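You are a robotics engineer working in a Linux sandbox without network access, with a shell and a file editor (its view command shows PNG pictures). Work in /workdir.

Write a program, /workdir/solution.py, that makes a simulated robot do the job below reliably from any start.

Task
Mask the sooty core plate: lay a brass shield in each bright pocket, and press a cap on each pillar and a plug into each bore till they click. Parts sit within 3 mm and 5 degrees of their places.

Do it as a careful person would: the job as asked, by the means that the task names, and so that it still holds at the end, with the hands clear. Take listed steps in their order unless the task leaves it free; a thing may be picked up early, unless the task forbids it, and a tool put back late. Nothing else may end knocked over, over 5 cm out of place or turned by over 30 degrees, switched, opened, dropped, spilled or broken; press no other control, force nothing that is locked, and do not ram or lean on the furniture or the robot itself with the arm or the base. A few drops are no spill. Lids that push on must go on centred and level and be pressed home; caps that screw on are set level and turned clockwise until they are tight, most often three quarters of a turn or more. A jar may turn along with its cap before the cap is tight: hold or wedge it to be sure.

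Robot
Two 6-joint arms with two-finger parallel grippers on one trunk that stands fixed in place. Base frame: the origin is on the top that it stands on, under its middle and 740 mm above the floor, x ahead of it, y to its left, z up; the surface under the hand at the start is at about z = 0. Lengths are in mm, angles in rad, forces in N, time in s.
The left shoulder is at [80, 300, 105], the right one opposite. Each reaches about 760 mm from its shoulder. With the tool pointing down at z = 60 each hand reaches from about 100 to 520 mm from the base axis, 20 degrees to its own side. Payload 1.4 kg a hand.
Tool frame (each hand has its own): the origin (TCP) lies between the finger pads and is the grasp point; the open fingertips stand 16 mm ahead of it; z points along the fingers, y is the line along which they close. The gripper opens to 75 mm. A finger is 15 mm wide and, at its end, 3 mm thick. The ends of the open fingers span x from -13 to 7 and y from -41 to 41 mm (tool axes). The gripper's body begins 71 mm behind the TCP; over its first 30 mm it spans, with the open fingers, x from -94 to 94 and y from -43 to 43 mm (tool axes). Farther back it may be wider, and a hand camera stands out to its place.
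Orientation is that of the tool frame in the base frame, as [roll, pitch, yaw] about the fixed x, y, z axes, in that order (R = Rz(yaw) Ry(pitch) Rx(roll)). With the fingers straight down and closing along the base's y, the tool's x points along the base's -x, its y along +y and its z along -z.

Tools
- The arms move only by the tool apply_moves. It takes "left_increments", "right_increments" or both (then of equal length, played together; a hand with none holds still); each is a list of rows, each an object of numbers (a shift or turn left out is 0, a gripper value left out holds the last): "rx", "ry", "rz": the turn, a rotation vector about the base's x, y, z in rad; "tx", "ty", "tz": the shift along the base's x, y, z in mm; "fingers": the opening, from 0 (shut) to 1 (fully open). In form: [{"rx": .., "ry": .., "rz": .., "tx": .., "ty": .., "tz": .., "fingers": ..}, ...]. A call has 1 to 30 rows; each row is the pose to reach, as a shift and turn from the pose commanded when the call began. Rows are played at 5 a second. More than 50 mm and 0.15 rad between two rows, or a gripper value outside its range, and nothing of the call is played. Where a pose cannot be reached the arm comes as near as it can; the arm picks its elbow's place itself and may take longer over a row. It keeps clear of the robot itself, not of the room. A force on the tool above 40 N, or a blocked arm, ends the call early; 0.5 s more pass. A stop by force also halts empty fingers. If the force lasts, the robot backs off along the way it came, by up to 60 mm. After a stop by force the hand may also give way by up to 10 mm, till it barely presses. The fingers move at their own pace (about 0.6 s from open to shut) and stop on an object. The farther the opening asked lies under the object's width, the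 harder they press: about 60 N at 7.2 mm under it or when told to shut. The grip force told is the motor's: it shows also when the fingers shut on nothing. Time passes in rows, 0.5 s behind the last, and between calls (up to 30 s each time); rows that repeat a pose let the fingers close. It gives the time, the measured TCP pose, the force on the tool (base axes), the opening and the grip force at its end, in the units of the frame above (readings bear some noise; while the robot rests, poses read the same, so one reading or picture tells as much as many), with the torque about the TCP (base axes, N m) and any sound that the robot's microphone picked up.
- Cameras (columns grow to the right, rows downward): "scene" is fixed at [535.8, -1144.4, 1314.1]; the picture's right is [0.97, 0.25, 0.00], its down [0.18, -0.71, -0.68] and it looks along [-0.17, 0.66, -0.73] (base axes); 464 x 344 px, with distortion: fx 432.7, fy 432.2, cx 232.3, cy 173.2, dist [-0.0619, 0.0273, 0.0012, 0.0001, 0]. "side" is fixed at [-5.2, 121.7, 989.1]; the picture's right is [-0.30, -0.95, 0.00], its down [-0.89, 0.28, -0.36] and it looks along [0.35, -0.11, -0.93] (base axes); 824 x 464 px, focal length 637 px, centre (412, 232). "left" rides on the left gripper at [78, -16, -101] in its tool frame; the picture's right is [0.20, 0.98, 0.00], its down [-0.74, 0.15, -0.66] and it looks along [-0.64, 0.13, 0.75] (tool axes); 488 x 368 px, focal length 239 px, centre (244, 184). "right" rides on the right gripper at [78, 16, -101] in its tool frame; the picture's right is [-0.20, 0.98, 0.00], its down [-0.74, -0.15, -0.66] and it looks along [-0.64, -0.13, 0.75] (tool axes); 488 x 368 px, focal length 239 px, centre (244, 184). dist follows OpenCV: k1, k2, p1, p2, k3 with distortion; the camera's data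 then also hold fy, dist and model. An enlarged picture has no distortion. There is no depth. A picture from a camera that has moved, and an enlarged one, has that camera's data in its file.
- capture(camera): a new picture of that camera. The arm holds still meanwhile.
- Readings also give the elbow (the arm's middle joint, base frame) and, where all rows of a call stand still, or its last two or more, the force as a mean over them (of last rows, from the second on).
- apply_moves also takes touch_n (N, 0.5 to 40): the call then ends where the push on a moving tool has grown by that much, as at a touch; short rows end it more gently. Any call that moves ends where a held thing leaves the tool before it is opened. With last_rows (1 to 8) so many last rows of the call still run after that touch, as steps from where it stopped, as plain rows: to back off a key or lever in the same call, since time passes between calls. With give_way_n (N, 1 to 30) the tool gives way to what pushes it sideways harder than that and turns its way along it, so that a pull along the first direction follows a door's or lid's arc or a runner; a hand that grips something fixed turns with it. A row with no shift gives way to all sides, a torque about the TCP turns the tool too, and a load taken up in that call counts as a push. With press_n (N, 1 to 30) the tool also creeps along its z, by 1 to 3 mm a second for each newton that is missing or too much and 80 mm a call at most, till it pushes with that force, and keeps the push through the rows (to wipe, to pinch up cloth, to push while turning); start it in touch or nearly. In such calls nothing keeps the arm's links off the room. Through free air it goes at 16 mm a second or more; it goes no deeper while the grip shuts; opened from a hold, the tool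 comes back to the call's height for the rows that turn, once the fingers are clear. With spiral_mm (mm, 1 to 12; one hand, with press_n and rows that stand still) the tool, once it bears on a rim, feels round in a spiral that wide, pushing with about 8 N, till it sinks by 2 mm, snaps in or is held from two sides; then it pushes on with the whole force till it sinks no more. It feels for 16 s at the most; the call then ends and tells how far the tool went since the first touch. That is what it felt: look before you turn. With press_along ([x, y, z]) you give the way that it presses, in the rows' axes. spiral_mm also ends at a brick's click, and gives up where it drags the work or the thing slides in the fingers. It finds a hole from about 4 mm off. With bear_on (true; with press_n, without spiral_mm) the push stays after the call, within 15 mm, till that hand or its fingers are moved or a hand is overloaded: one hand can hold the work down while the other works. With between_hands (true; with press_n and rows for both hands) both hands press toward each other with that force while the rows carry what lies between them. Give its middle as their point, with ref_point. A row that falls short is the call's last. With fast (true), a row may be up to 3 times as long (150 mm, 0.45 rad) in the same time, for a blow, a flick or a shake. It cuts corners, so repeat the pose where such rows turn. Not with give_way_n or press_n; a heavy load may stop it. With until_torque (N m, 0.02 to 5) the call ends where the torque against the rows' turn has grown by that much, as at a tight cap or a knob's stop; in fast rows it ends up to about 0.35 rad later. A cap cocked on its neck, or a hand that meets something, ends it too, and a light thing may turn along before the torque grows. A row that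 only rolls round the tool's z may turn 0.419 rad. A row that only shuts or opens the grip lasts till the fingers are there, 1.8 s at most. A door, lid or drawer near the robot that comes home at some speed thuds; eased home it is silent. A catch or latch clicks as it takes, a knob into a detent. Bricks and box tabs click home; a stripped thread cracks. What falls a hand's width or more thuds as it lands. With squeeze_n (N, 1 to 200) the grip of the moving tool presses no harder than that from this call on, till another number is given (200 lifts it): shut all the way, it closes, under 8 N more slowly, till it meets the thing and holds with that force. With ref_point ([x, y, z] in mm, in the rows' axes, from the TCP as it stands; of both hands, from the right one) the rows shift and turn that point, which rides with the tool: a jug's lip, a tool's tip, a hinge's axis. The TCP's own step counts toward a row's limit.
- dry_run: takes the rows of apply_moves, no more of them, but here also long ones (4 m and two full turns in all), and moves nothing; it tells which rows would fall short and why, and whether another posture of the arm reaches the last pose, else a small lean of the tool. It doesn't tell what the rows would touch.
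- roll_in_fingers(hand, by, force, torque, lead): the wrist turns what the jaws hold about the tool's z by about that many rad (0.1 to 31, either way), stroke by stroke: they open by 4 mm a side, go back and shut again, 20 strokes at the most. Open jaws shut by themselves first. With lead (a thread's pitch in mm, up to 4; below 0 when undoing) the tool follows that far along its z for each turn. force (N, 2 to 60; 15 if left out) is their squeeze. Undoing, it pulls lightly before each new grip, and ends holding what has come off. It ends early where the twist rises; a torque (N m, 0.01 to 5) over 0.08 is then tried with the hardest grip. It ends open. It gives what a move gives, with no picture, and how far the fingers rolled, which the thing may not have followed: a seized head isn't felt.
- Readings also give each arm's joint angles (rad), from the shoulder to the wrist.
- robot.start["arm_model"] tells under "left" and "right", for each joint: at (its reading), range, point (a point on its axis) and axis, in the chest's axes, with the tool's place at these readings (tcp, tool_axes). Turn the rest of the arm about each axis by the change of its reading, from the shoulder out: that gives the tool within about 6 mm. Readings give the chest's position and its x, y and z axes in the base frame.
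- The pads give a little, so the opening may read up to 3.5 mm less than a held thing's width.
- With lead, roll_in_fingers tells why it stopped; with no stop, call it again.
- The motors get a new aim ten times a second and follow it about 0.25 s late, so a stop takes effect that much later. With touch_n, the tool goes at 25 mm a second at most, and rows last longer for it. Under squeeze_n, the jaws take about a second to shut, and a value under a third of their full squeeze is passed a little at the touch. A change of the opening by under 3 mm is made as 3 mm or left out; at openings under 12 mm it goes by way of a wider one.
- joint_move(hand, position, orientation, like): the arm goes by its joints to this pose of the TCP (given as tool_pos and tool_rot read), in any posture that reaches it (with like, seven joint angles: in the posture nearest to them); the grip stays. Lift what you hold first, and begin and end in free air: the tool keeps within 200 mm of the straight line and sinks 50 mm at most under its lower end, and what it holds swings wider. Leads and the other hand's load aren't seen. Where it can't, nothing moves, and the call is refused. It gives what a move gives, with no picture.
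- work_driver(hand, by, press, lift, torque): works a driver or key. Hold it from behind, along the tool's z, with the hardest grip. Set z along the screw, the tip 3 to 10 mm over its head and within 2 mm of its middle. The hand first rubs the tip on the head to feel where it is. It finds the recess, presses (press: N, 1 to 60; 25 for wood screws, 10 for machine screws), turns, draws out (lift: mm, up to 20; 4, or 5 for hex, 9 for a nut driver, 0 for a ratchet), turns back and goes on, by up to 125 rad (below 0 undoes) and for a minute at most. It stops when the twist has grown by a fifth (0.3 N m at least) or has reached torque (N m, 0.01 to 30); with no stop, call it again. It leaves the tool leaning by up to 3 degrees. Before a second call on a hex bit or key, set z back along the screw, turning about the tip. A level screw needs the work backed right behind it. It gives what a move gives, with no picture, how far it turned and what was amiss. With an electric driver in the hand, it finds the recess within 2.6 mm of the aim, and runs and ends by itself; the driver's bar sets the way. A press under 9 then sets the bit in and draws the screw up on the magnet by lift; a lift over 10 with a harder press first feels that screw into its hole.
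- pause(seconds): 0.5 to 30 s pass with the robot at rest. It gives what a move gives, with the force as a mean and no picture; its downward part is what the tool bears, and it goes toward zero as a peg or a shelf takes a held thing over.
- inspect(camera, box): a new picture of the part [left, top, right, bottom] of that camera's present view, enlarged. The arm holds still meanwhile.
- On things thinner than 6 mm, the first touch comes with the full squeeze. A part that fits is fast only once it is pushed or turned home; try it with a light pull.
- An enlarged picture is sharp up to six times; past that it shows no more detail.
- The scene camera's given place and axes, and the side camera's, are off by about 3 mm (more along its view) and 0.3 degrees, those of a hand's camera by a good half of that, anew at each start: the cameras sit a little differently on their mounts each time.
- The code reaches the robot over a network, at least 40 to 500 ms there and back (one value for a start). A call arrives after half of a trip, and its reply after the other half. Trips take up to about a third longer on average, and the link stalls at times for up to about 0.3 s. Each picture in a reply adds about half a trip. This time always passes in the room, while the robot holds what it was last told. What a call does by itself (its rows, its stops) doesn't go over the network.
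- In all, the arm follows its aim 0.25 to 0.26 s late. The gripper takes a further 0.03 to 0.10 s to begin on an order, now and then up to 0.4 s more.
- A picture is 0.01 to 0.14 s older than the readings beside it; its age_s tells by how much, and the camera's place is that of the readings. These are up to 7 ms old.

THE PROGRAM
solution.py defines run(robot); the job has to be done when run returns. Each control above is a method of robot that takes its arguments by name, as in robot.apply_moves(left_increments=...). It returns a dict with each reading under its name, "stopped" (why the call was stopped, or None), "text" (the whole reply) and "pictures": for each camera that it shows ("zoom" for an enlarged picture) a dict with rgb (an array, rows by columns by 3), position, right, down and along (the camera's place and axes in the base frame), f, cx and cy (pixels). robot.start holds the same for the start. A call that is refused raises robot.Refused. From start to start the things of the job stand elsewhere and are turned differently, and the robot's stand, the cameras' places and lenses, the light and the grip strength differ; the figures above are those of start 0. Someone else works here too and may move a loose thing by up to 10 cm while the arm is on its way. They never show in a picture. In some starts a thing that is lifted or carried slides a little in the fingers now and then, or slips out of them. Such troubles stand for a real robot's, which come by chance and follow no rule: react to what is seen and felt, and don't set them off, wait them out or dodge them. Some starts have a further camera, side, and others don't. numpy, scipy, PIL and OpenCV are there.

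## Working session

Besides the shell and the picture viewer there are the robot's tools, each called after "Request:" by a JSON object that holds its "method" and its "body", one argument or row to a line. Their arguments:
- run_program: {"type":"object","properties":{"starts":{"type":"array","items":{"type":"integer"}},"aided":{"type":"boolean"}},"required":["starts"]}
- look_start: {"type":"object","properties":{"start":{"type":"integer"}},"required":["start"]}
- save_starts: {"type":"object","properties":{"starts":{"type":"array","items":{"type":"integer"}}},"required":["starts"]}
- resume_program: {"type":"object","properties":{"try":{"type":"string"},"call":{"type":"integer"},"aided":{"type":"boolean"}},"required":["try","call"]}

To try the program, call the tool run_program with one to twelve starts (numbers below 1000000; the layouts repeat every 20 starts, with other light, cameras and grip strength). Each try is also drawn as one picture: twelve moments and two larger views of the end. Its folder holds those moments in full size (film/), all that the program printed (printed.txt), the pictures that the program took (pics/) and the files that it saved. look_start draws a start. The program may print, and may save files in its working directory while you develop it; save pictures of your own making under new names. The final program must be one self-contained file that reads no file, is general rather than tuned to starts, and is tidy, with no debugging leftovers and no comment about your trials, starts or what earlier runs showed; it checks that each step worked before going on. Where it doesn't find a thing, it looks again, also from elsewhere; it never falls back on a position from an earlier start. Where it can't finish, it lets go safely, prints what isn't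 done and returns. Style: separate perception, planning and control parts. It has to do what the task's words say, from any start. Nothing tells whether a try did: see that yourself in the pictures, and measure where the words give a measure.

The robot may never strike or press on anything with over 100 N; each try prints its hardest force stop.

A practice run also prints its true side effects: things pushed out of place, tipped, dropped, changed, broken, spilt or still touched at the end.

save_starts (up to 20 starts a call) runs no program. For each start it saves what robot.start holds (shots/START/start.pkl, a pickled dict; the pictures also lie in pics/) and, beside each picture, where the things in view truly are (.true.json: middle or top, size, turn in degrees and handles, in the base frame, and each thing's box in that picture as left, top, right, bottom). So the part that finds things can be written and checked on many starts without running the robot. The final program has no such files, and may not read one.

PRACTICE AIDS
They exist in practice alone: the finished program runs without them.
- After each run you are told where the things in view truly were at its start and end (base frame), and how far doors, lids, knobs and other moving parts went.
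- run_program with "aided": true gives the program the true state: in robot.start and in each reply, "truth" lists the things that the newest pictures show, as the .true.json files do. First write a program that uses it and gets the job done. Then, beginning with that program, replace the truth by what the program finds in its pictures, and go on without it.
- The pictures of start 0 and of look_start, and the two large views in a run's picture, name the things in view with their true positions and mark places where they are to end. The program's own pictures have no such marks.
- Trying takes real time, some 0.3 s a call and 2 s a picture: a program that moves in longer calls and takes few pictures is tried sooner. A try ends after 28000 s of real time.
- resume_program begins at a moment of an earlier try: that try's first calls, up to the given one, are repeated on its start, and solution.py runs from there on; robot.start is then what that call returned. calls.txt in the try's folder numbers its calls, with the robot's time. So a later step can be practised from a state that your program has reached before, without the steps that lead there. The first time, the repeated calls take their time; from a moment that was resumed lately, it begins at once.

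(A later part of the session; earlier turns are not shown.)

```bash
cd /workdir && cat src/85_skills* src/90_job*
```

```text
# ----------------------------------------------------------------------------
# Control: picking, putting and pressing
# ----------------------------------------------------------------------------

SQUEEZE, FIRM_SQUEEZE = 30.0, 55.0
PRESS_FORCES = (9.0, 15.0, 21.0, 26.0, 31.0, 35.0)


def centred_in_fingers(place, kind, grip):
    """A part's place in the tool frame once the closing fingers have squared it up."""
    axis, endwise = place[:3, 2], grip.width == kind.height
    axes = turned_onto(place[:3, :3], axis * ((0.0, 1.0, 0.0) if endwise else (1.0, 0.0, 1.0)))
    point = kind.middle if endwise else kind.grip
    return pose(axes, carry(place, point[None])[0] * (1.0, 0.0, 1.0) - axes @ point)


class Handling(Workplace):
    """The workplace with the skills that handle parts."""

    def __init__(self, robot):
        super().__init__(robot)
        self.taken_from, self.attempt = None, None

    def arm_of(self, hand):
        return self.arms[list(SIDE).index(hand)]

    def hover(self, arm, tool, height, gap=None):
        arm.correction = np.eye(4)
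        self.travel(arm, arm.readings_for(shifted(tool, height * UP)), gap)

    def rise(self, arm, height):
        arm.glide(shifted(arm.tool, height * UP), pace=0.4)

    def see_load(self, arm, view, ground=None):
        """Measure how the load sits in the fingers; give the height of the ground if it still stands there."""
        tool = view.camera @ inverse(arm.calibration.seat)
        guess = replace(arm.load, place=tool @ arm.load.place)
        screens = hand_solids(tool, arm.gap) + self.scene.screens_before(guess, view.eye)
        near = self.close_up(arm, view, guess.middle, guess.kind.radius + 2.0, screens)
        if len(part_edges(guess, near)) < 30:
            trace("load hidden")
            return
        mask = self.scene.mask_for(guess, near)
        if ground is None:
            found = fit_held(guess, near, mask, tool)
        else:
            found = fit_level(replace(guess, place=pose(squared_axes(guess, 0.2), (*guess.place[:2, 3], ground))), near)
        trace("load", (found.middle - guess.middle) @ tool[:3, :3], np.degrees(turn_vector(found.place[:3, :3] @ guess.place[:3, :3].T)) @ tool[:3, :3], "gap", arm.gap)
        change = difference(found.place, guess.place)
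        unmoved = found.share > 0.45 and np.linalg.norm(change[:3]) < 1.5 and np.linalg.norm(change[3:]) < 0.06
        if not (convincing(found, near, mask) or unmoved):
            raise Trouble(f"the {guess.kind.name} does not show in the fingers as it should")
        arm.load = replace(found, place=inverse(tool) @ found.place)

    def pick(self, transfer):
        arm, part, kind = self.arm_of(transfer.hand), transfer.part, transfer.part.kind
        self.attempt = (arm.hand, transfer.pick)
        self.hover(arm, transfer.pick, HOVER, transfer.grip.gap)
        found = self.find_again(arm, self.look(arm), part)
        if found is None:
            raise Trouble(f"the {kind.name} is not where it was")
        planned = transfer.pick @ inverse(transfer.hold)
        axes = turned_onto(planned[:3, :3], levelled(found)[:3, 2])
        if kind.oblong:
            axes = min(spins_of(kind, levelled(found))[:, :3, :3], key=lambda spun: abs(spun - axes).sum())
        place = pose(axes, found.grip - axes @ kind.grip)
        grasp = clear_of_ground(kind, place) @ transfer.hold
        change = difference(grasp, transfer.pick)
        if np.linalg.norm(change[:3]) > 8.0 or np.linalg.norm(change[3:]) > 0.2:
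            raise Trouble(f"the {kind.name} lies otherwise than was thought")
        arm.glide(shifted(grasp, 12.0 * UP))
        arm.home_in(shifted(grasp, 12.0 * UP), PINCH, (2.0, 2.0, 5.0), (0.04, 0.04, 0.04), tries=4)
        arm.glide(shifted(grasp, 1.0 * UP))
        arm.home_in(grasp, PINCH, 1.3)
        trace("at grasp", difference(grasp, arm.tool))
        if np.linalg.norm(difference(grasp, arm.tool)[:3]) > 4.0:
            raise Trouble(f"the fingers did not get down beside the {kind.name}")
        self.scene.forget(found)
        self.coverage.lost_near(found.middle)
        arm.set_fingers(0.0, squeeze_n=SQUEEZE)
        trace("shut", arm.gap, arm.read("finger_force"))
        if not -4.0 < arm.gap - transfer.grip.width < 2.5:
            arm.set_fingers(transfer.grip.gap)
            raise Trouble(f"the fingers did not get hold of the {kind.name}")
        arm.load = replace(found, place=centred_in_fingers(inverse(arm.tool) @ place, kind, transfer.grip))
        self.taken_from = arm.tool
        if not kind.clicks and on_level_ground(found):
            self.see_load(arm, self.look(arm), found.place[2, 3])
        self.rise(arm, HOVER)
        self.see_load(arm, self.look(arm))

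    def pose_to_put(self, arm, transfer, position):
        """The tool pose nearest to the planned one that suits the load as it really sits.

        `position` gives the load's place for its axes.
        """
        kind, planned = arm.load.kind, transfer.put @ inverse(transfer.hold)
        choices, space = [], self.space(arm)
        rise = HOVER if transfer.seat is None else kind.entry + SEAT_HOVER - kind.release
        for mending in (1.0, 0.5, 0.0):
            axes = transfer.put[:3, :3] @ arm.load.place[:3, :3]
            wanted = planned[:3, :3] if kind.oblong else turned_onto(axes, planned[:3, 2])
            wrong = turn_vector(wanted @ axes.T)
            for swing in (0.0,) if kind.oblong else (0.0, 0.13, -0.13, 0.26, -0.26):
                tool = position(rot(2, swing) @ turn(mending * wrong) @ axes) @ inverse(arm.load.place)
                cost = pose_costs(arm.calibration, space, tool[None], transfer.grip.gap, rise)[0]
                left = (1.0 - mending) * np.linalg.norm(wrong)
                choices.append((cost + abs(swing) + (left / 0.05) ** 2 if left < 0.12 else np.inf, tool))
        cost, tool = min(choices, key=lambda choice: choice[0])
        if not np.isfinite(cost):
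            raise Trouble(f"the {kind.name} sits too far askew in the fingers")
        return tool

    def let_go(self, arm, gap):
        """Open the fingers, draw back and note where the part has come to rest."""
        arm.relax()
        part, arm.load = arm.held, None
        arm.set_fingers(gap)
        if seat_near(part) is None:
            axes, stands = part.place[:3, :3], part.tilt < 0.7
            axes = turned_onto(axes, UP if stands else unit(axes[:, 2] * (1.0, 1.0, 0.01)))
            part = replace(part, place=resting(part.kind, axes, part.place[:3, 3] if stands else part.middle))
        self.scene.note(part)
        self.rise(arm, HOVER)
        return self.find_again(arm, self.look(arm), part)

    def put_down(self, arm, transfer):
        kind = arm.load.kind
        spot = carry(transfer.put @ inverse(transfer.hold), kind.middle[None])[0]

        def landing(axes):
            return shifted(resting(kind, axes, spot), transfer.fall * UP)

        def position(axes):
            return clear_of_ground(kind, landing(axes))

        self.hover(arm, self.pose_to_put(arm, transfer, position), HOVER)
        self.see_load(arm, self.look(arm))
        tool = self.pose_to_put(arm, transfer, position)
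        tool = landing((tool @ arm.load.place)[:3, :3]) @ inverse(arm.load.place)
        arm.glide(shifted(tool, 3.0 * UP))
        arm.home_in(shifted(tool, 3.0 * UP), PINCH, (4.0, 4.0, 2.0), tries=4)
        arm.glide(shifted(tool, -1.5 * UP), pace=0.1)
        trace("down", difference(tool, arm.tool))
        self.let_go(arm, transfer.grip.gap)

    def put_back(self, arm):
        """Put the load back where it was taken."""
        self.rise(arm, 30.0)
        self.hover(arm, self.taken_from, HOVER)
        arm.glide(self.taken_from)
        self.let_go(arm, arm.gap + 2 * SIDE_ROOM)

    def put_on_seat(self, arm, transfer):
        """Bring the load over its seat by sight, feel it in and let it go there."""
        kind, seat = arm.load.kind, transfer.seat
        aside = 0.8 if kind.clicks else 0.45
        swing = (0.025, 0.025, 0.008 if kind.oblong else 0.06)

        def over(aim, height):
            tool = self.pose_to_put(arm, transfer, lambda axes: pose(axes, aim + kind.release * UP))
            return shifted(tool, (height - kind.release) * UP)

        def foot():
            return arm.held.place[:3, 3]

        def measure():
            view = self.look(arm, seat + (kind.entry + 10.0) * UP, 70.0)
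            self.see_load(arm, view)
            trace("over seat", foot() - seat, np.degrees(arm.held.tilt))
            return view

        def line_up(aim):
            arm.glide(over(aim, kind.entry + 3.0))
            for _ in range(2):
                arm.home_in(over(aim, kind.entry + 3.0), arm.load.place[:3, 3], (aside, aside, 2.0), swing, tries=7)
                measure()
                if np.linalg.norm((foot() - aim)[:2]) < 2.0 * aside:
                    break

        def sinks(aim):
            for _ in range(10):
                arm.home_in(over(aim, kind.entry - 3.5), arm.load.place[:3, 3], (aside, aside, 1.2), swing, tries=1)
                if foot()[2] < seat[2] + kind.entry - 2.2:
                    trace("entered", foot() - seat, np.degrees(arm.held.tilt), np.array(arm.read("force")))
                    arm.glide(over(aim, kind.release - 2.0))
                    trace("sunk", foot() - seat, np.degrees(arm.held.tilt), np.array(arm.read("force")))
                    if kind.clicks and foot()[2] > seat[2] + kind.release + 2.0:
                        self.push_home(arm, arm.load.place[:3, 3], kind, seat, (7.0,))
                    return foot()[2] < seat[2] + (1.2 if kind.oblong else (kind.entry + kind.release) / 2)
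            trace("blocked", foot() - seat, np.degrees(arm.held.tilt), np.array(arm.read("force")))
            return False

        self.scene.secured.discard(tuple(seat))
        self.hover(arm, over(seat, kind.entry), SEAT_HOVER)
        along_sight = unit((seat - measure().eye) * (1.0, 1.0, 0.0))
        for bias in (0.0, 2.0, -2.0, 0.0, 4.0, -4.0):
            aim = seat + bias * aside * along_sight
            line_up(aim)
            if sinks(aim):
                found = self.let_go(arm, transfer.grip.gap)
                if not kind.clicks and found is not None and is_down(found, 0.8):
                    self.scene.secured.add(tuple(seat))
                return
            arm.relax()
            arm.leads[:] = 1.0
            arm.glide(over(aim, kind.entry + 8.0))
        arm.load = replace(arm.load, end_known=not kind.mouth, end_lead=0.0)
        raise Trouble(f"the {kind.name} does not go onto its seat")

    def transfer(self, transfer):
        arm = self.arm_of(transfer.hand)
        self.pick(transfer)
        self.attempt = (arm.hand, transfer.put)
        if transfer.seat is None:
            self.put_down(arm, transfer)
        else:
            self.put_on_seat(arm, transfer)

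    def push_home(self, arm, point, kind, seat, forces):
        """Push down, harder and harder, till the part clicks or the hand strays.  True if all forces were tried."""
        tried = 0
        for force in forces:
            try:
                arm.push(point, -force * UP)
            except Trouble:
                break
            tried += 1
            stray = carry(arm.tool, point[None])[0] - seat
            trace("press", force, stray, np.array(arm.read("force")))
            if tuple(seat) in self.scene.secured or np.linalg.norm(stray[:2]) > kind.grip_radius - 2.0:
                break
        arm.relax()
        return tried == len(forces)

    def press(self, press):
        """Press home a part that stands on its seat, held by its head or under the shut fingertips."""
        arm, kind, axes = self.arm_of(press.hand), press.part.kind, press.tool[:3, :3]
        self.attempt = (arm.hand, press.tool)
        self.hover(arm, pose(axes, press.part.top - axes @ press.point), 28.0 if press.gap else 20.0, press.gap)
        part = self.find_again(arm, self.look(arm, press.part.top, 70.0), press.part)
        if part is None or seat_near(part) is None:
            raise Trouble(f"the {kind.name} is not on its seat")
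        seat, tool = seat_near(part), pose(axes, part.top - axes @ press.point)
        above = 12.0 if press.gap else 4.0
        arm.glide(shifted(tool, (above + 1.0) * UP))
        arm.home_in(shifted(tool, above * UP), press.point, (1.0, 1.0, 2.0))
        if press.gap:
            arm.glide(shifted(tool, 0.5 * UP))
            arm.home_in(tool, press.point, 1.0)
            arm.set_fingers(0.0, squeeze_n=FIRM_SQUEEZE)
            trace("held", carry(arm.tool, press.point[None])[0] - part.top, arm.gap, arm.read("finger_force"))
        else:
            arm.glide(shifted(tool, -2.0 * UP))
        hardest = self.push_home(arm, press.point, kind, seat, PRESS_FORCES)
        if press.gap:
            arm.set_fingers(press.gap)
        self.rise(arm, 30.0)
        found = self.find_again(arm, self.look(arm, part.top, 70.0), part)
        trace("pressed", None if found is None else found.place[:3, 3] - seat)
        if found is not None and hardest and found.share > 0.6 and is_down(found, 0.7 if kind.mouth else 1.5):
            self.scene.secured.add(tuple(seat))
        if found is None or not self.scene.is_home(found):
            raise Trouble(f"the {kind.name} has not gone home")
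# ----------------------------------------------------------------------------
# The job
# ----------------------------------------------------------------------------

STAGES = (KINDS[:2], KINDS[2:4], KINDS[4:])
MOST_SETBACKS = 10
MOST_MOVES = 4
MOST_STEPS = 160
# A picture or pose that the sums cannot cope with sets the job back like any step that fails.
SETBACKS = (Trouble, ArithmeticError, LookupError, ValueError, cv2.error)


class Job(Handling):
    """Works through the shields, the caps and the plugs, one checked step at a time."""

    def __init__(self, robot):
        super().__init__(robot)
        self.failures = Failures()
        self.setbacks, self.moves, self.presses = Counter(), Counter(), Counter()
        self.kind, self.checked = None, False

    @property
    def calibrations(self):
        return [arm.calibration for arm in self.arms]

    def left_to_do(self, kind):
        return len(kind.seats) - sum(part.home for part in self.scene.of_kind(kind))

    def search(self, kinds):
        for _ in range(10):
            if not any(kind in kinds for kind in self.scene.missing()):
                return
            trace("search")
            self.look_round()

    def presses_on(self, part):
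        seat = seat_near(part)
        return 0 if seat is None else self.presses[tuple(seat)]

    def advance(self, kind):
        """Take one step with a part of this kind.  One that resists being pressed home waits till the last."""
        self.search([kind])
        parts = [part for part in self.scene.of_kind(kind) if not part.home]
        if not parts:
            self.coverage = Coverage()
            raise Trouble(f"a {kind.name} is nowhere to be seen")
        parts = [part for part in parts if self.presses_on(part) < 3 or self.scene.is_home(part)] or parts
        for part in parts:
            if self.scene.is_home(part):
                part.home = True
                return
            if not part.end_known:
                self.tell_ends_apart(part)
                return
            if kind.clicks and seat_near(part) is not None:
                # What has not slid down its seat cants under fingertips, so it is held; some tries go the other way.
                self.presses[tuple(seat_near(part))] += 1
                gripped = is_down(part, 4.0) == (self.presses_on(part) % 3 == 0)
                press = plan_press(self.calibrations, self.scene, part, self.failures, gripped)
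                press = press or plan_press(self.calibrations, self.scene, part, self.failures, not gripped)
                if press is not None:
                    trace("PRESS", kind.name, press.hand, press.cost, press.gap, np.degrees(np.arcsin(-press.tool[2, 0])))
                    self.press(press)
                    return
        taken = [seat_near(part) for part in self.scene.of_kind(kind) if part not in parts]
        seats = [seat for seat in kind.seats if not any(seat is other for other in taken)]
        transfer = plan_transfer(self.calibrations, self.scene, parts, seats, self.failures)
        if transfer is None:
            self.look_closely(parts[self.setbacks[kind] % len(parts)])
            raise Trouble(f"no hand gets at the {kind.name}")
        trace("TRANSFER", kind.name, transfer.hand, transfer.cost, "from", transfer.part.middle, np.degrees(transfer.part.tilt), "lean", np.degrees(np.arcsin(-transfer.pick[2, 0])), np.degrees(np.arcsin(-transfer.put[2, 0])), "to", transfer.seat, transfer.put[:3, 3], "endwise" * bool(transfer.grip.width == kind.height), "tight" * (transfer.grip.room < 4), transfer.grip.width)
        self.transfer(transfer)
        self.moves[kind] += 1
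        if self.moves[kind] > MOST_MOVES and transfer.seat is None:
            raise Trouble(f"the {kind.name} comes no nearer to its seat")

    def next_kind(self):
        """The kind to work on: of the earliest stage, and of that the one with the fewest setbacks."""
        for kinds in STAGES:
            kinds = [kind for kind in kinds if self.left_to_do(kind) and self.setbacks[kind] < MOST_SETBACKS]
            if kinds:
                return min(kinds, key=lambda kind: self.setbacks[kind] // 3)
        return None

    def check_all(self):
        """Look over the plate; a part that is gone from its seat is to be done anew."""
        _, view = self.go_and_view(PLATE_TOP * UP, lambda sight: 4.0 * sight[:, 2])
        self.scene.drop_vanished(view)

    def step(self):
        """Take the next step of the job.  False if there is none to take."""
        for arm in self.arms:
            if arm not in self.last_views:
                self.find_fixture(arm)
                self.calibrate(arm)
                if arm is self.arms[-1]:
                    self.search(KINDS)
        self.kind = self.next_kind()
        if self.kind is not None:
            self.checked, undone = False, self.left_to_do(self.kind)
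            self.advance(self.kind)
            if self.left_to_do(self.kind) < undone:
                self.setbacks[self.kind] = self.moves[self.kind] = 0
                # The part may have been in the way of one that was given up.
                self.setbacks &= Counter(dict.fromkeys(KINDS, MOST_SETBACKS - 1))
        elif self.checked:
            return False
        else:
            self.checked = True
            self.check_all()
        return True

    def recover(self):
        """After a step that failed: empty the hand, get clear and look again."""
        arm = self.working
        if arm not in self.last_views:
            return
        arm.relax()
        if arm.load is not None and arm.gap < 6.0:
            self.coverage.lost_near(arm.held.middle)
            arm.load = None
        if arm.load is not None:
            self.put_back(arm)
        else:
            if arm.gap > 6.0 and arm.read("finger_force") > 5.0:
                arm.set_fingers(arm.gap + 2 * SIDE_ROOM)
            self.rise(arm, 30.0)
        self.observe(arm, self.look(arm))

    def withdraw(self):
        """Leave the hand that worked last empty and clear of the board."""
        for _ in range(3):
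            try:
                if self.working in self.last_views:
                    if self.working.load is not None:
                        self.recover()
                    self.rest(self.working)
                return
            except SETBACKS as trouble:
                print(f"Setback: {trouble}")
                trace("TROUBLE", trouble if isinstance(trouble, Trouble) else traceback.format_exc())

    def do(self):
        in_a_row = 0
        for _ in range(MOST_STEPS):
            self.attempt = None
            try:
                if in_a_row:
                    self.recover()
                if not self.step():
                    break
                in_a_row = 0
            except SETBACKS as trouble:
                print(f"Setback: {trouble}")
                trace("TROUBLE", trouble if isinstance(trouble, Trouble) else traceback.format_exc())
                in_a_row += 1
                if self.attempt is not None:
                    self.failures.note(*self.attempt)
                if self.kind is not None:
                    self.setbacks[self.kind] += 1
                if in_a_row > (3 if self.kind is None else 3 * MOST_SETBACKS):
                    break
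        self.withdraw()


def run(robot):
    job = Job(robot)
    job.do()
    undone = [f"{job.left_to_do(kind)} x {kind.name}" for kind in KINDS if job.left_to_do(kind)]
    print("Not done: " + ", ".join(undone) if undone else "All ten parts are seated.")
```

```bash
cd /workdir && cat ex_rim.py ex_flip.py build.sh devtail.py; cat src/25_kinds*; sed -n 245,275p runs/026_start219/calls.txt | cut -c1-200
```

```text
class RimJob(Job):
    counts = Counter()
    def put_on_seat(self, arm, transfer):
        kind, seat = arm.load.kind, transfer.seat
        self.counts[kind] += 1
        if self.counts[kind] > 3: return super().put_on_seat(arm, transfer)
        rng = np.random.default_rng(int(abs(seat[1]) + 1000 * abs(arm.q[0])) + self.counts[kind])
        a = rng.uniform(0, 2 * np.pi); off = rng.uniform(1.3, 4.0) * np.array([np.cos(a), np.sin(a), 0])
        def over(aim, height):
            tool = self.pose_to_put(arm, transfer, lambda axes: pose(axes, aim + kind.release * UP))
            return shifted(tool, (height - kind.release) * UP)
        self.hover(arm, over(seat, kind.entry), SEAT_HOVER)
        self.see_load(arm, self.look(arm, seat + 16 * UP, 70.0))
        arm.glide(over(seat + off, 9.0)); arm.home_in(over(seat + off, 9.0), arm.load.place[:3, 3], (.5, .5, 2.0), (0.025, 0.025, 0.01))
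        arm.glide(over(seat + off, 2.5))
        trace('MISPLACE', kind.name, off, arm.held.place[:3, 3] - seat)
        self.scene.secured.add(tuple(seat))
        found = self.let_go(arm, transfer.grip.gap)
        T = [(t['centre'], t['tilt'], t['foot_top_z']) for t in (ROB.last_truth or []) if t['name'] == kind.name]
        trace('VERDICT', kind.name, found is not None and self.scene.is_home(found), T)
        if found is not None and self.scene.is_home(found): self.scene.secured.discard(tuple(seat))
    def advance(self, kind):
        if kind.clicks: self.withdraw(); raise SystemExit
        super().advance(kind)

MOST_MOVES = 10
def experiment(robot):
    try: RimJob(robot).do()
    except SystemExit: pass


class FlipJob(Job):
    done = None
    def transfer(self, t):
        self.done = self.done or set()
        kind = t.part.kind
        if kind.clicks: raise SystemExit
        if kind in self.done: return super().transfer(t)
        self.done.add(kind)
        arm = self.arm_of(t.hand); place = clear_of_ground(kind, levelled(t.part)); space = self.space(arm, t.part)
        best = (np.inf,)
        for g in grips_of(kind):
            for sp in spins_of(kind, place):
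                for i in (5, 6, 7, 8):
                    tool = sp @ g.holds[i]; c = pose_costs(arm.calibration, space, tool[None], g.gap, HOVER)[0] - 0.2 * i
                    if c < best[0]: best = (c, g, g.holds[i], tool)
        t = replace(t, grip=best[1], hold=best[2], pick=best[3]); self.pick(t)
        best = (np.inf,); space = self.space(arm)
        for spot in free_spots(space):
            if spot[2] < 1: continue
            for h in HEADINGS:
                for lean in (-80, -90, -100):
                    for z in (100, 115, 130):
                        tool = pose(tool_axes(h, np.radians(lean)), spot + z * UP); q = arm.calibration.rough_readings(tool)
                        if reach_margin(q) > 0.06 and space.slack(tool[None], hand_spheres(arm.hand, 30.0))[0] > 3:
                            c = lean / 10 + z / 30 + np.linalg.norm(spot[:2] - (0, np.sign(spot[1]) * 220)) / 50
                            if c < best[0]: best = (c, q, lean, z, spot)
        trace('FLIP', best[2:]); self.travel(arm, best[1]); trace('tilt', np.degrees(arm.held.tilt))
        self.coverage.lost_near(arm.held.middle); arm.load = None; arm.set_fingers(60.0); self.rise(arm, 40.0)


def experiment(robot):
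    try: FlipJob(robot).do()
    except SystemExit: pass
#!/bin/bash
# usage: build.sh [experiment files]
cd /workdir; (for f in src/[0-9]*.py; do cat $f; echo; echo; done; cat devtail.py; [ -n "$1" ] && cat "$@") > solution.py; python -m py_compile solution.py


# ---- development only ----
import pickle, time, traceback
np.set_printoptions(precision=2, suppress=True, linewidth=220)
LOG = []; TR = open('trace.txt', 'w'); ROB = None
class Rec:
    def __init__(s, r):
        s.Refused = r.Refused; s.r = r; s.start = r.start; s.n = 0; s.pic = 0; s.t = r.start.get('time_s', 0); s.start0 = r.start; s.last_truth = r.start.get('truth'); s.keep(('start', {}, r.start))
    def keep(s, e):
        n, k, r = e; r = dict(r)
        if r.get('pictures'): r['pictures'] = {c: {a: b for a, b in p.items() if a != 'rgb'} for c, p in r['pictures'].items()}
        r.pop('arm_model', None); LOG.append((n, k, r))
    def __getattr__(s, name):
        def f(**k):
            r = getattr(s.r, name)(**k); s.n += 1; s.keep((name, k, r)); s.t = r.get('time_s', s.t)
            if r.get('pictures'): s.pic += 1
            if r.get('truth'): s.last_truth = r['truth']
            extra = [l for l in r['text'].split('\n') if not l.startswith(('left_', 'right_', 'chest', 'time_s', 'truth')) and 'joints allow' not in l]
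            if name not in ('capture', 'inspect') and (r['stopped'] or any(extra)): trace('  reply', r['stopped'], ' / '.join(extra)[:400])
            return r
        return f
def trace(*w):
    o = ' '.join(f'{x:.2f}' if isinstance(x, (float, np.floating)) else str(x) for x in w)
    TR.write(f'[{ROB.n} p{ROB.pic} t{ROB.t:.0f}] {o}\n'); TR.flush()
_run = globals().get('run')
def run(robot):
    global ROB
    ROB = Rec(robot)
    try: globals().get('experiment', _run)(ROB)
    except Exception: trace(traceback.format_exc()); print(traceback.format_exc()[-600:])
    finally: pickle.dump(LOG, open('log.pkl', 'wb')); pickle.dump(FITS, open('fits.pkl', 'wb')); print('cpu', round(time.process_time()))

FITS = []; _fit = fit_part
def fit_part(guess, v, doubt, reach=3.0, far_side=False):
    import sys
    r = _fit(guess, v, doubt, reach, far_side); f = sys._getframe(1); names = [f.f_code.co_name, f.f_back.f_code.co_name, f.f_back.f_back.f_code.co_name]; who = ([n for n in names if n in ("see_load", "find_again", "pick")] + [""])[0]
    if who and not (FITS and FITS[-1]['call'] == ROB.n):
        FITS.append(dict(who=who, call=ROB.n, pic=ROB.pic, kind=guess.kind.name, guess=guess.place, found=r.place, share=r.share, camera=v.camera, f=v.picture.f, centre=v.picture.centre, cast=v.picture.cast, screens=[(s.corners.astype(np.float32), s.planes.astype(np.float32)) for s in v.screens], truth=ROB.last_truth, doubt=doubt))
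    return r


@dataclass(eq=False)
class Kind:
    """One sort of part.  Its frame has the origin in the middle of its foot and z toward its top.

    `entry` and `release` are the foot's heights over a seat at which it enters and is let go;
    `leeway` is the tilt from which it falls upright when it is let go on level ground;
    `face` is the outline of a shield's upper face; `holders` are the rings in which plugs are kept.
    """

    name: str
    colour: str
    solids: list
    grip_height: float
    grip_radius: float
    seats: tuple
    entry: float
    release: float
    leeway: float
    mouth: float = 0.0
    oblong: bool = False
    face: np.ndarray = None
    holders: tuple = ()

    def __post_init__(self):
        self.corners = np.vstack([solid.corners for solid in self.solids])
        self.height = self.corners[:, 2].max()
        self.middle, self.grip = UP * self.height / 2, UP * self.grip_height
        self.radius = np.linalg.norm(self.corners - self.middle, axis=1).max()
        self.clicks = self.colour != "brass"


def spots_at(features, height):
    return tuple(np.array([x, y, height]) for x, y, *_ in features)


def shield(name, pocket):
    oblong = np.ndim(pocket[2]) > 0
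    outline, size = rectangle if oblong else circle, pocket[2] - 0.5
    leaf = Convex(np.vstack([outline(size, 0.0), outline(size, 6.0)]))
    knob = turned([(7.0, 6.0), (7.0, 23.9), (5.9, 25.0)])
    return Kind(name, "brass", [leaf, knob], 18.0, 7.0, spots_at([pocket], POCKET_FLOOR),
                entry=PLATE_TOP - POCKET_FLOOR, release=0.0, leeway=0.0,
                oblong=oblong, face=outline(size - 0.2 * oblong, 5.7))


def cap(name, colour, radius, pillars):
    body = turned([(radius, 0.0), (radius, 32.0), (radius - 1.25, 33.25)])
    foot = PLATE_TOP + 1.1
    return Kind(name, colour, [body], 23.0, radius, spots_at(pillars, foot),
                entry=PILLAR_TOP - foot, release=15.0, leeway=0.36, mouth=pillars[0][2] + 0.5)


def plug(name, colour, stem, head, bores, rings):
    solids = [turned([(stem - 1.5, 0.0), (stem, 1.5), (stem, 14.0)]),
              turned([(head, 14.0), (head + 0.5, 15.8), (head + 0.5, 26.5), (head, 28.0), (head - 1.0, 29.0)])]
    return Kind(name, colour, solids, 23.0, head, spots_at(bores, PLATE_TOP - 14.0),
                entry=14.0, release=6.0, leeway=(stem - 4.5) / 22.0, holders=spots_at(rings, BOARD_TOP))


KINDS = (
    shield("round shield", ROUND_POCKET),
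    shield("oblong shield", OBLONG_POCKET),
    cap("wide cap", "orange", 15.0, PILLARS[3:]),
    cap("cap", "red", 12.0, PILLARS[:3]),
    plug("large plug", "blue", 9.0, 13.5, BORES[2:], RINGS[:2]),
    plug("small plug", "green", 5.45, 10.0, BORES[:2], RINGS[2:]),
)


@dataclass(eq=False)
class Part:
    """A part at a place.  `share` is how much of its outline was seen; `end_lead` is how sure its way round is."""

    kind: Kind
    place: np.ndarray
    share: float = 0.0
    end_known: bool = True
    end_lead: float = 0.1
    home: bool = False

    @property
    def middle(self):
        return carry(self.place, self.kind.middle[None])[0]

    @property
    def grip(self):
        return carry(self.place, self.kind.grip[None])[0]

    @property
    def top(self):
        return carry(self.place, UP[None] * self.kind.height)[0]

    @property
    def tilt(self):
        return angle_between(self.place[:3, 2], UP)

    @property
    def solids(self):
        return [solid.moved(self.place) for solid in self.kind.solids]


def ground_height(point):
    """The height of the table, board or plate under a point."""
    for half, top in ((PLATE_HALF, PLATE_TOP), (BOARD_HALF, BOARD_TOP)):
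        if np.all(abs(point[:2]) < half):
            return top
    return 0.0


def resting(kind, axes, spot):
    """The place of a part with these axes whose middle is over the spot and which touches the ground."""
    origin = np.append(spot[:2] - (axes @ kind.middle)[:2], ground_height(spot) - (kind.corners @ axes[2]).min())
    return pose(axes, origin)


def seat_near(part):
    """The seat on or over which a part stands, or None."""
    for seat in part.kind.seats:
        offset = part.place[:3, 3] - seat
        aside = 6.0 if part.kind.clicks else 14.0
        if np.linalg.norm(offset[:2]) < aside and -6.0 < offset[2] < part.kind.entry + 4.0 and part.tilt < 0.4:
            return seat
    return None


def on_level_ground(part):
    return part.tilt < 0.02 and seat_near(part) is None


def is_overturned(part):
    """Whether this is a shield that lies on its knob."""
    return not part.kind.clicks and part.tilt > 1.2


def is_down(part, margin):
    seat = seat_near(part)
    return seat is not None and part.place[2, 3] - seat[2] < margin and part.tilt < (0.2 if part.kind.clicks else 0.05)
245 417.3 s apply_moves
246 418.5 s joint_move
247 419.8 s apply_moves
248 421.5 s apply_moves
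249 422.0 s capture
250 428.8 s apply_moves
251 429.2 s capture
252 429.9 s inspect
253 434.7 s apply_moves
254 435.1 s capture
255 435.9 s inspect
256 437.5 s apply_moves
257 439.5 s apply_moves
258 439.9 s capture
259 443.9 s apply_moves
260 444.3 s capture
261 445.1 s inspect
262 446.8 s apply_moves
263 448.6 s apply_moves
264 449.0 s capture
265 458.0 s apply_moves
266 459.8 s apply_moves
267 461.0 s joint_move
268 464.7 s apply_moves
269 465.2 s capture
270 465.9 s inspect
271 467.6 s apply_moves
272 469.5 s apply_moves
273 470.0 s capture
274 474.9 s apply_moves
275 475.4 s capture
```

```bash
cd /workdir && ./build.sh && ls runs | grep -v '_start' | head; ls runs | grep -i resum | head; cat runs/026_start219/printed.txt; grep -n "TROUBLE\|TRANSFER\|PRESS" runs/026_start219/trace.txt | cut -c1-200 | head -40
```

```text
Setback: apply_moves stopped in row 6 (left hand): the held thing left the tool; the commanded pose is now the measured one
Setback: no hand gets at the cap
Setback: no hand gets at the cap
Setback: no hand gets at the cap
Setback: no hand gets at the cap
Setback: no hand gets at the cap
Setback: no hand gets at the cap
Setback: no hand gets at the cap
Setback: no hand gets at the cap
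Setback: no hand gets at the cap
Setback: the large plug is not where it was
Setback: the small plug is not where it was
Not done: 1 x cap
cpu 88
36:[37 p26 t66] TRANSFER round shield left 2.58 from [ 46.84 228.04  24.5 ] 0.01 lean -5.00 -5.00 to [  0. -28.  30.] [ -0.06 -28.11  58.05] 
66:[70 p40 t122] TRANSFER oblong shield left 2.33 from [-117.18   56.33   24.5 ] 0.00 lean 0.00 -0.00 to [ 0. 28. 30.] [-0.87 27.5  58.  ] 
95:[104 p54 t174] TRANSFER wide cap left 2.97 from [119.08 125.65  28.63] 0.00 lean 30.00 30.00 to [ 48.  -80.   37.1] [ 43.85 -75.85  83.26] 
121:[132 p66 t215] PRESS wide cap right 0.84 0.00 -5.00
142:[151 p74 t250] TRANSFER cap left 3.48 from [109.83 260.62  24.  ] 90.00 lean 30.00 -60.00 to [-48.   80.   37.1] [-43.92  87.07  80.97] 
169:[179 p86 t296] PRESS cap left 0.59 0.00 -0.00
183:[192 p92 t316] TRANSFER cap right 3.58 from [-107.2   -13.9    23.98] 90.00 lean 30.00 -60.00 to [-48.  -80.   37.1] [-55.07 -75.92  80.97] 
210:[219 p104 t365] PRESS cap right 0.59 0.00 -0.00
225:[234 p110 t390] TRANSFER cap left 5.89 from [   9.2  -138.74   24.  ] 90.00 lean 30.00 -60.00 to [48.  80.  37.1] [50.11 87.88 80.97] 
238:[245 p114 t417] TROUBLE apply_moves stopped in row 6 (left hand): the held thing left the tool; the commanded pose is now the measured one
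250:[255 p119 t435] TROUBLE no hand gets at the cap
257:[261 p122 t444] TROUBLE no hand gets at the cap
265:[270 p125 t465] TROUBLE no hand gets at the cap
272:[276 p128 t475] TROUBLE no hand gets at the cap
279:[282 p131 t488] TROUBLE no hand gets at the cap
286:[288 p134 t501] TROUBLE no hand gets at the cap
293:[294 p137 t511] TROUBLE no hand gets at the cap
300:[300 p140 t522] TROUBLE no hand gets at the cap
307:[306 p143 t532] TROUBLE no hand gets at the cap
309:[309 p144 t537] TRANSFER large plug right 2.10 from [-112.42 -203.7    26.5 ] 0.00 lean -0.00 -0.00 to [  0. -80.  22.] [ -1. -80.  61.] 
336:[335 p156 t574] PRESS large plug right 0.49 39.00 -0.00
352:[355 p162 t600] TRANSFER large plug left 2.10 from [ 25.98 307.03  26.5 ] 0.00 lean -0.00 -0.00 to [ 0. 80. 22.] [ 0. 81. 61.] 
358:[359 p164 t612] TROUBLE the large plug is not where it was
365:[366 p167 t626] TRANSFER large plug left 3.91 from [-16.03 218.21  25.99] 90.00 lean -35.00 55.00 to [ 0. 80. 22.] [ 0.   88.77 55.92] 
392:[399 p179 t686] PRESS large plug left 0.49 39.00 -0.00
408:[418 p185 t714] TRANSFER small plug right 4.04 from [ -14.91 -220.99   19.91] 89.92 lean 45.00 -45.00 to [-50.   0.  22.] [-55.51   3.18  58.78] 
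416:[423 p188 t731] TROUBLE the small plug is not where it was
423:[429 p191 t742] TRANSFER small plug right 4.06 from [ -20.22 -215.     22.5 ] 90.00 lean -35.00 55.00 to [50.  0. 22.] [41.53 -2.27 55.92] 
460:[500 p209 t850] PRESS small plug right 0.63 32.00 -5.00
476:[517 p215 t879] TRANSFER small plug right 8.74 from [ 98.65 -94.2   22.47] 90.00 lean 5.00 5.00 to None [ -98.98 -149.82   34.37] 
496:[537 p223 t917] TRANSFER small plug right 3.77 from [ -91.25 -154.96   22.5 ] 90.00 lean -40.00 50.00 to [-50.   0.  22.] [-58.3    0.    56.66] 
522:[564 p235 t965] PRESS small plug right 0.53 32.00 -0.00
```

```bash
cd /workdir && cat src/47_scene.py src/60_space.py
```

```text
# ----------------------------------------------------------------------------
# Perception: what is known of the board and the parts on it
# ----------------------------------------------------------------------------


def rough_board(view):
    """The pose of the board in the frame in which the view is placed, up to a half turn."""
    cell, corner = 6.0, np.array([-300.0, -800.0])
    spots = np.stack(np.meshgrid(np.arange(230), np.arange(267), indexing="ij"), -1) * cell + corner
    spots = np.dstack([spots, np.full(spots.shape[:2], BOARD_TOP)])
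    pixels = view.project(spots)
    seen = view.picture.contains(pixels) & ((spots - view.eye) @ view.camera[:3, 2] > 30.0)
    columns, rows = np.rint(pixels * seen[..., None]).astype(int).transpose(2, 0, 1)
    evidence = (np.where(view.masks["board"], 1.0, -1.0) * ~view.covered)[rows, columns] * seen
    grid = np.stack(np.meshgrid(*2 * [np.arange(-64, 65) * cell], indexing="ij"), -1)
    best = (-np.inf, None)
    for yaw in np.radians(np.arange(-90, 90, 3)):
        local = abs(grid @ rot(2, yaw)[:2, :2])
        stencil = np.select([np.all(local < half, -1) for half in (PLATE_HALF, BOARD_HALF, BOARD_HALF + 40.0)],
                            [-1.5, 1.0, -0.7])
        scores = cv2.matchTemplate(evidence.astype(np.float32), stencil.astype(np.float32), cv2.TM_CCORR)
        _, score, _, (column, row) = cv2.minMaxLoc(scores)
        if score > best[0]:
            best = (score, pose(rot(2, yaw), np.append(corner + cell * np.array([row + 64, column + 64]), 0.0)))
    return best[1]


def rough_camera(view):
    """The camera's pose in the work frame, up to a half turn, from the board's colour alone."""
    start = inverse(rough_board(view)) @ view.camera
    spots = np.stack(np.meshgrid(*(np.arange(1, size, 3) for size in view.picture.size.astype(int))), -1).reshape(-1, 2)
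    spots = spots[~view.covered[spots[:, 1], spots[:, 0]]]
    evidence = np.where(view.masks["board"][spots[:, 1], spots[:, 0]], 1.0, -1.0)

    def placed(step):
        swung = pose(turn(0.06 * step[3:]), np.zeros(3)) @ start
        height = start[2, 3] + 8.0 * step[2]
        return pose(swung[:3, :3], swung[:3, 3] * height / swung[2, 3] + np.append(20.0 * step[:2], 0.0))

    def within(camera, rays, half, height):
        hits = camera[:2, 3] + rays[:, :2] * ((height - camera[2, 3]) / np.minimum(rays[:, 2:], -1e-3))
        return np.clip(0.5 + (half - abs(hits)).min(1) / 10.0, 0.0, 1.0)

    def misfit(step):
        camera = placed(step)
        rays = view.picture.rays(camera, spots)
        plate = np.maximum(*(within(camera, rays, PLATE_HALF, height) for height in (BOARD_TOP, PLATE_TOP)))
        return 15.0 * step @ step - evidence @ (within(camera, rays, BOARD_HALF, BOARD_TOP) * (1.0 - plate))

    return placed(minimize(misfit, np.zeros(6), method="BFGS", options={"eps": 0.02, "maxiter": 40}).x)


def first_camera_fit(pictures, told_tool, gap):
    """Find the fixture in a hand's pictures with nothing known.  Gives the fit and how sure its half turn is."""
    told = pictures[0].told_pose
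    rough = rough_camera(View(pictures[0], told, hand_solids(told_tool, gap)))
    fits = [fit_camera(pictures, pose(rot(2, half_turn), np.zeros(3)) @ rough, doubt_of(15.0, 0.05),
                       lambda camera: hand_solids(camera @ inverse(told) @ told_tool, gap), reach=12)
            for half_turn in (0.0, np.pi)]
    fits.sort(key=lambda fit: -fit.matched)
    return fits[0], fits[0].matched - fits[1].matched


def squared_axes(part, leeway):
    """The part's axes with its axis set upright or level, if it is that within the leeway."""
    axis, slope = part.place[:3, 2], wrapped(part.tilt, np.pi / 2)
    tilt = part.tilt - slope * (abs(slope) < leeway)
    return turned_onto(part.place[:3, :3], (rot(2, np.arctan2(axis[1], axis[0])) @ rot(1, tilt))[:, 2])


def at_its_pocket(shield, seat, view, mask):
    """A shield lying in its pocket, unless it suits the picture better as it is or with a straight side on the rim."""
    kind, heading = shield.kind, np.arctan2(shield.place[1, 0], shield.place[0, 0])
    axes, fits = rot(2, heading - wrapped(heading, np.pi)), [shield]
    for way in circle(1.0, 0.0, count=4) if kind.oblong else ():
        swing = turn(np.arctan(PERCH / np.ptp(kind.corners @ way)) * np.cross(way, UP))
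        perched = replace(shield, place=pose(swing @ axes, seat + 1.5 * way + 0.45 * PERCH * UP))
        fits.append(fit_part(perched, view, doubt_of((1.5, 1.5, 0.2), (0.01, 0.01, 0.04))))
    sunk = replace(shield, place=pose(axes, seat))
    sunk = fit_part(sunk, view, doubt_of((0.3, 0.3, 0.05), (0.001, 0.001, 0.01)), 1.2)
    if sunk.share > 0.3 and np.linalg.norm(sunk.place[:3, 3] - seat) < 1.5:
        fits.append(sunk)
    return max(fits, key=lambda fit: overlap(fit, view, mask) - 0.04 * (fit is shield))


def settled(part, view, mask):
    """The part lying flat on the ground or in its pocket, if it is seen to be nearly so."""
    kind, seat = part.kind, seat_near(part)
    if seat is not None:
        return part if kind.clicks else at_its_pocket(part, seat, view, mask)
    axes = squared_axes(part, 0.15 if kind.clicks else 0.3)
    anchor = kind.middle if kind.clicks else kind.face.mean(0)
    pixel = view.project(carry(part.place, anchor[None])[0])
    spot = view.point_at(pixel, carry(resting(kind, axes, part.middle), anchor[None])[0, 2])
    level = replace(part, place=pose(axes, spot - axes @ anchor))
    if np.linalg.norm(level.middle - part.middle) > (5.0 if kind.clicks else 10.0):
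        return part
    if kind.clicks or level.tilt > 0.01:
        return level
    level = fit_level(level, view)
    return level if part.tilt < 0.15 or overlap(level, view, mask) > overlap(part, view, mask) - 0.01 else part


def colour_patches(view, colour, known):
    """Middles of the patches of a part's size and colour that no known solid explains."""
    scale = view.scale_at(known[0].corners[0]) if known else 1.0
    fresh = view.masks[colour] & ~view.shadow(known, 1.5 + 2.0 * min(scale, 2.0))
    fresh = cv2.morphologyEx(fresh.astype(np.uint8), cv2.MORPH_CLOSE, np.ones((3, 3)))
    _, _, stats, middles = cv2.connectedComponentsWithStats(fresh)
    patches = []
    for area, pixel in zip(stats[1:, 4], middles[1:]):
        spot = view.point_at(pixel, BOARD_TOP + 13.0)
        size = area / view.scale_at(spot) ** 2
        if area > 25 and 90.0 < size < 4500.0 and np.all(abs(spot[:2]) < BOARD_HALF + (220.0, 130.0)):
            patches.append((size, pixel))
    return [pixel for _, pixel in sorted(patches, key=lambda patch: -patch[0])]


class Scene:
    """The parts whose places are known, and the seats on which one was heard or felt to go home."""

    def __init__(self):
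        self.parts, self.secured = [], set()

    def is_home(self, part):
        return is_down(part, 2.6) and tuple(seat_near(part)) in self.secured

    def of_kind(self, kind):
        return [part for part in self.parts if part.kind is kind]

    def others(self, part):
        return [other for other in self.parts if other is not part]

    def solids(self, apart_from=None):
        return [solid for part in self.others(apart_from) for solid in part.solids]

    def filled(self):
        seats = [seat_near(part) for part in self.parts]
        return [tuple(seat[:2]) for seat in seats if seat is not None]

    def missing(self):
        return [kind for kind in KINDS if len(self.of_kind(kind)) < len(kind.seats)]

    def forget(self, part):
        self.parts = self.others(part)

    def note(self, part):
        """Keep a part, in the place of any that it shows to be gone."""
        self.parts = [other for other in self.parts if np.linalg.norm(other.middle - part.middle) > 15.0]
        alike = self.of_kind(part.kind)
        if len(alike) >= len(part.kind.seats):
            self.forget(max(alike, key=lambda other: seat_near(other) is None))
        self.parts.append(part)

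    def screens_before(self, part, eye):
        """The solids that may stand between the eye and a part."""
        distance = np.linalg.norm(part.middle - eye)
        near = [other for other in self.others(part) if np.linalg.norm(other.middle - eye) < distance + 10.0
                and 15.0 < np.linalg.norm(other.middle - part.middle) < 130.0]
        fixed = [solid for solid in PILLAR_SOLIDS if np.linalg.norm(solid.corners.mean(0) - eye) < distance + 10.0
                 and np.linalg.norm(solid.corners.mean(0)[:2] - part.middle[:2]) > 8.0]
        if ground_height(part.middle) < PLATE_TOP:
            rings = [ring for ring in RING_SOLIDS if np.linalg.norm(ring.corners.mean(0) - part.middle) < 50.0]
            fixed += [PLATE] + rings
        return [solid for other in near for solid in other.solids] + fixed

    def mask_for(self, part, view):
        """Where a part's colour shows in a view, other than on parts of the same colour."""
        colour = part.kind.colour
        mask = view.masks[colour] | (view.masks["glare"] & (colour == "brass"))
        alike = [solid for other in self.others(part) if other.kind.colour == colour for solid in other.solids]
        return mask & ~(view.shadow(alike, 1.0) & ~view.shadow(part.solids))

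    def drop_vanished(self, view):
        """Forget the parts that should show in this view and do not."""
        for part in list(self.parts):
            if not view.picture.contains(view.project(part.middle), 10.0):
                continue
            points = carry(part.place, 0.6 * (part.kind.solids[-1].corners - part.kind.grip) + part.kind.grip)
            for screen in self.screens_before(part, view.eye):
                points = points[~screen.hides(view.eye, points, 1.0)] if len(points) else points
            pixels = view.project(points)
            columns, rows = np.rint(pixels[view.picture.contains(pixels, 1.0)]).astype(int).T
            shown = ~(view.covered | view.masks["dark"])[rows, columns]
            if shown.sum() > 0.6 * len(part.kind.solids[-1].corners):
                colours = [part.kind.colour] + ["glare"] * (part.kind.colour == "brass")
                if sum(view.masks[colour][rows, columns] for colour in colours)[shown].mean() < 0.3:
                    self.forget(part)


class Coverage:
    """How much a look at each spot on and round the board is worth while a part is missing."""

    def __init__(self):
        grid = np.stack(np.meshgrid(np.arange(-300, 301, 25.0), np.arange(-400, 401, 25.0)), -1).reshape(-1, 2)
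        self.spots = np.array([(*spot, ground_height(spot) + 12.0) for spot in grid])
        self.usual = np.exp(-np.linalg.norm(np.maximum(abs(grid) - BOARD_HALF, 0.0), axis=1) / 45.0)
        self.worth = self.usual.copy()

    def lost_near(self, point):
        self.worth = self.usual * 0.5 + 4.0 * np.exp(-np.linalg.norm(self.spots[:, :2] - point[:2], axis=1) / 60.0)

    def shown(self, view, camera):
        """The spots that a camera like the view's shows well from this pose."""
        pixels = view.picture.project(camera, self.spots)
        sight = camera[:3, 3] - self.spots
        shown = view.picture.contains(pixels, 20.0) & (unit(sight)[:, 2] > 0.45) & (sight @ camera[:3, 2] < 0.0)
        shown &= (np.linalg.norm(sight, axis=1) < 480.0) & ~PLATE.hides(camera[:3, 3], self.spots)
        columns, rows = np.rint(pixels * shown[:, None]).astype(int).T
        return shown & ~view.near_covered[rows, columns]

    def note(self, view):
        self.worth[self.shown(view, view.camera)] *= 0.15

    def best_spots(self, count):
        """The middles of the regions that are most worth a look."""
        nearness = np.exp(-np.sum((self.spots[:, None, :2] - self.spots[:, :2]) ** 2, 2) / 90.0**2)
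        worth, chosen = self.worth, []
        for _ in range(count):
            chosen.append(np.argmax(nearness @ worth))
            worth = worth * (1.0 - nearness[chosen[-1]])
        return self.spots[chosen]
# ----------------------------------------------------------------------------
# Planning: free space and paths through it
# ----------------------------------------------------------------------------

TALL = 900.0
RESTING_JOINTS = np.array([-0.6, 0.0, 1.55, 1.2, np.pi / 2, 0.0])


def finger_points():
    cuts, points = np.array(FINGER_CUTS[::-1], float), []
    for z in (16, 10, 3, -5, -15, -25, -35, -43, -50, -63):
        back, front, thick = (np.interp(z, cuts[:, 0], cuts[:, i]) for i in (1, 2, 3))
        across = np.linspace(back, front, 2 + int((front - back) / 14))
        points += [(x, y, z) for x in across for y in (0.0, thick)]
    return np.array(points)


FINGER_POINTS = finger_points()
# Spheres (x, y, z, radius) round the rest of the hand: palm, wrist and the camera's rod.
BODY_SPHERES = np.array(
    [(x, y, -76.0, 13.0) for x in (-83.0, -55.0, -28.0, -1.0) for y in (-34.0, -11.0, 11.0, 34.0)]
    + [(-44.0, 0.0, z, radius) for z, radius in ((-105.0, 45.0), (-140.0, 36.0), (-170.0, 45.0))]
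    + [(x, 0.0, -118.0, 16.0) for x in (15.0, 45.0)])


def hand_spheres(hand, gap, load=None):
    """Spheres round the hand and what it holds, each with the room that it should keep."""
    fingers = [(FINGER_POINTS + (0.0, gap / 2, 0.0)) * (1.0, sense, 1.0) for sense in (1, -1)]
    spheres = np.vstack([np.pad(np.vstack(fingers), ((0, 0), (0, 1))), BODY_SPHERES,
                         (85.0, -17.0 * SIDE[hand], -109.0, 17.0)])
    spheres[:, 3] += 1.5 + 0.03 * np.linalg.norm(spheres[:, :3] - (0.0, 0.0, 12.0), axis=1)
    if load is not None:
        spheres = np.vstack([spheres, np.pad(carry(load.place, load.kind.corners[::5]), ((0, 0), (0, 1)))])
    return spheres


class Space:
    """The room round one hand: every obstacle is taken as its outline from above, drawn up to its top.

    Other things are taken to lie beyond the board's ends, unless these are said to be open.
    """

    CORNER, CELL, CELLS = np.array([-480.0, -700.0]), 1.25, (768, 1120)

    def __init__(self, hand, base, parts, open_ends=False):
        robot = [circle(50.0, 42.0), circle(45.0, 90.0), circle(32.0, TALL), circle(65.0, 200.0, shoulder(hand)),
                 rectangle(np.array([300.0, 200.0]), TALL, (60.0, -530.0 * SIDE[hand]))]
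        surroundings = [rectangle(np.array([100.0, 700.0]), TALL, (420.0, 0.0))]
        if not open_ends:
            surroundings += [rectangle(np.array([250.0, 150.0]), top, (50.0, sense * (BOARD_HALF[1] + gap + 150.0)))
                             for sense in (1, -1) for gap, top in ((55.0, 70.0), (90.0, 150.0))]
        fixture = [rectangle(BOARD_HALF, BOARD_TOP), rectangle(PLATE_HALF, PLATE_TOP)]
        fixture += [circle(outer, RING_TOP, (x, y)) for x, y, _, outer in RINGS]
        fixture += [circle(radius, PILLAR_TOP, (x, y)) for x, y, radius in PILLARS]
        outlines = [carry(base, outline) for outline in robot] + surroundings + fixture
        outlines += [solid.corners for part in parts for solid in part.solids]
        self.layers, free = [], np.ones(self.CELLS, np.uint8)
        outlines.sort(key=lambda outline: -outline[:, 2].max())
        while outlines:
            top = outlines[0][:, 2].max()
            while outlines and outlines[0][:, 2].max() > top - 1.2:
                cells = (outlines.pop(0)[:, 1::-1] - self.CORNER[::-1]) / self.CELL
                cv2.fillConvexPoly(free, cv2.convexHull((8 * cells).astype(np.int32)), 0, shift=3)
            self.layers.append((top, (self.CELL * cv2.distanceTransform(free, cv2.DIST_L2, 5)).ravel() ** 2))

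    def cell_of(self, points):
        cells = np.clip((points[..., :2] - self.CORNER) / self.CELL + 0.5, 0, np.array(self.CELLS) - 1).astype(np.int32)
        return cells[..., 0] * self.CELLS[1] + cells[..., 1]

    def distance(self, points):
        cells, height = self.cell_of(points), points[..., 2].astype(np.float32)
        squared = np.maximum(height, 0.0) ** 2
        for top, aside in self.layers:
            squared = np.minimum(squared, aside[cells] + np.maximum(height - np.float32(top), 0.0) ** 2)
        return np.sqrt(squared)

    def room_beside(self, points):
        """How far it is, on the level, to anything that stands on the board."""
        aside = [aside for top, aside in self.layers if top > BOARD_TOP + 4.0][-1]
        return np.sqrt(aside[self.cell_of(points)])

    def slack(self, tools, spheres):
        """The least room to spare round the spheres, for each tool pose."""
        return (self.distance(carry(tools, spheres[:, :3])) - spheres[:, 3]).min(-1)


def reach_margin(q):
    """As joint_margin; the arm must also neither swing in toward the robot's middle nor stretch out straight."""
    return np.minimum(joint_margin(q), np.nan_to_num(np.minimum(1.35 - q[..., 0], (q[..., 2] - 0.5) / 2)))


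def raised(hand, q, lift):
    """Joint angles with the hand higher by about the lift; the wrist gives way at its stop."""
    higher = joints_for(hand, shifted(forward(hand, q), lift * UP))
    if np.isnan(higher).any():
        higher = q - (0.0, lift / 450.0, 0.0, 0.0, 0.0, 0.0)
    return np.clip(higher, np.minimum(JOINT_LOW + 0.04, q), np.maximum(JOINT_HIGH - 0.04, q))


def plan_path(calibration, space, spheres, start, goal):
    """The corners of the lowest path between two postures that keeps clear of everything."""
    hand, best = calibration.hand, (-np.inf, None)
    for height in (-np.inf, 70.0, 90.0, 110.0, 130.0, 160.0, 200.0, 250.0):
        lifts = [height - calibration.rough_tools(q)[2, 3] for q in (start, goal)]
        over = [raised(hand, q, lift) if lift > 0 else q for q, lift in zip((start, goal), lifts)]
        corners = np.array([start, *over, goal])
        steps = np.vstack([np.linspace(a, b, count) for a, b, count in zip(corners, corners[1:], (8, 50, 8))])
        tools = calibration.rough_tools(steps)
        slack = space.slack(tools, spheres)
        wanted = np.minimum.reduce([np.full(len(steps), 14.0)] + [
            slack[end] - 1.0 + 0.25 * np.linalg.norm(tools[:, :3, 3] - tools[end, :3, 3], axis=1) for end in (0, -1)])
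        spare = (slack - wanted).min()
        if spare > best[0]:
            best = (spare, corners[1:])
        if spare >= 0.0:
            break
    return best[1]
```

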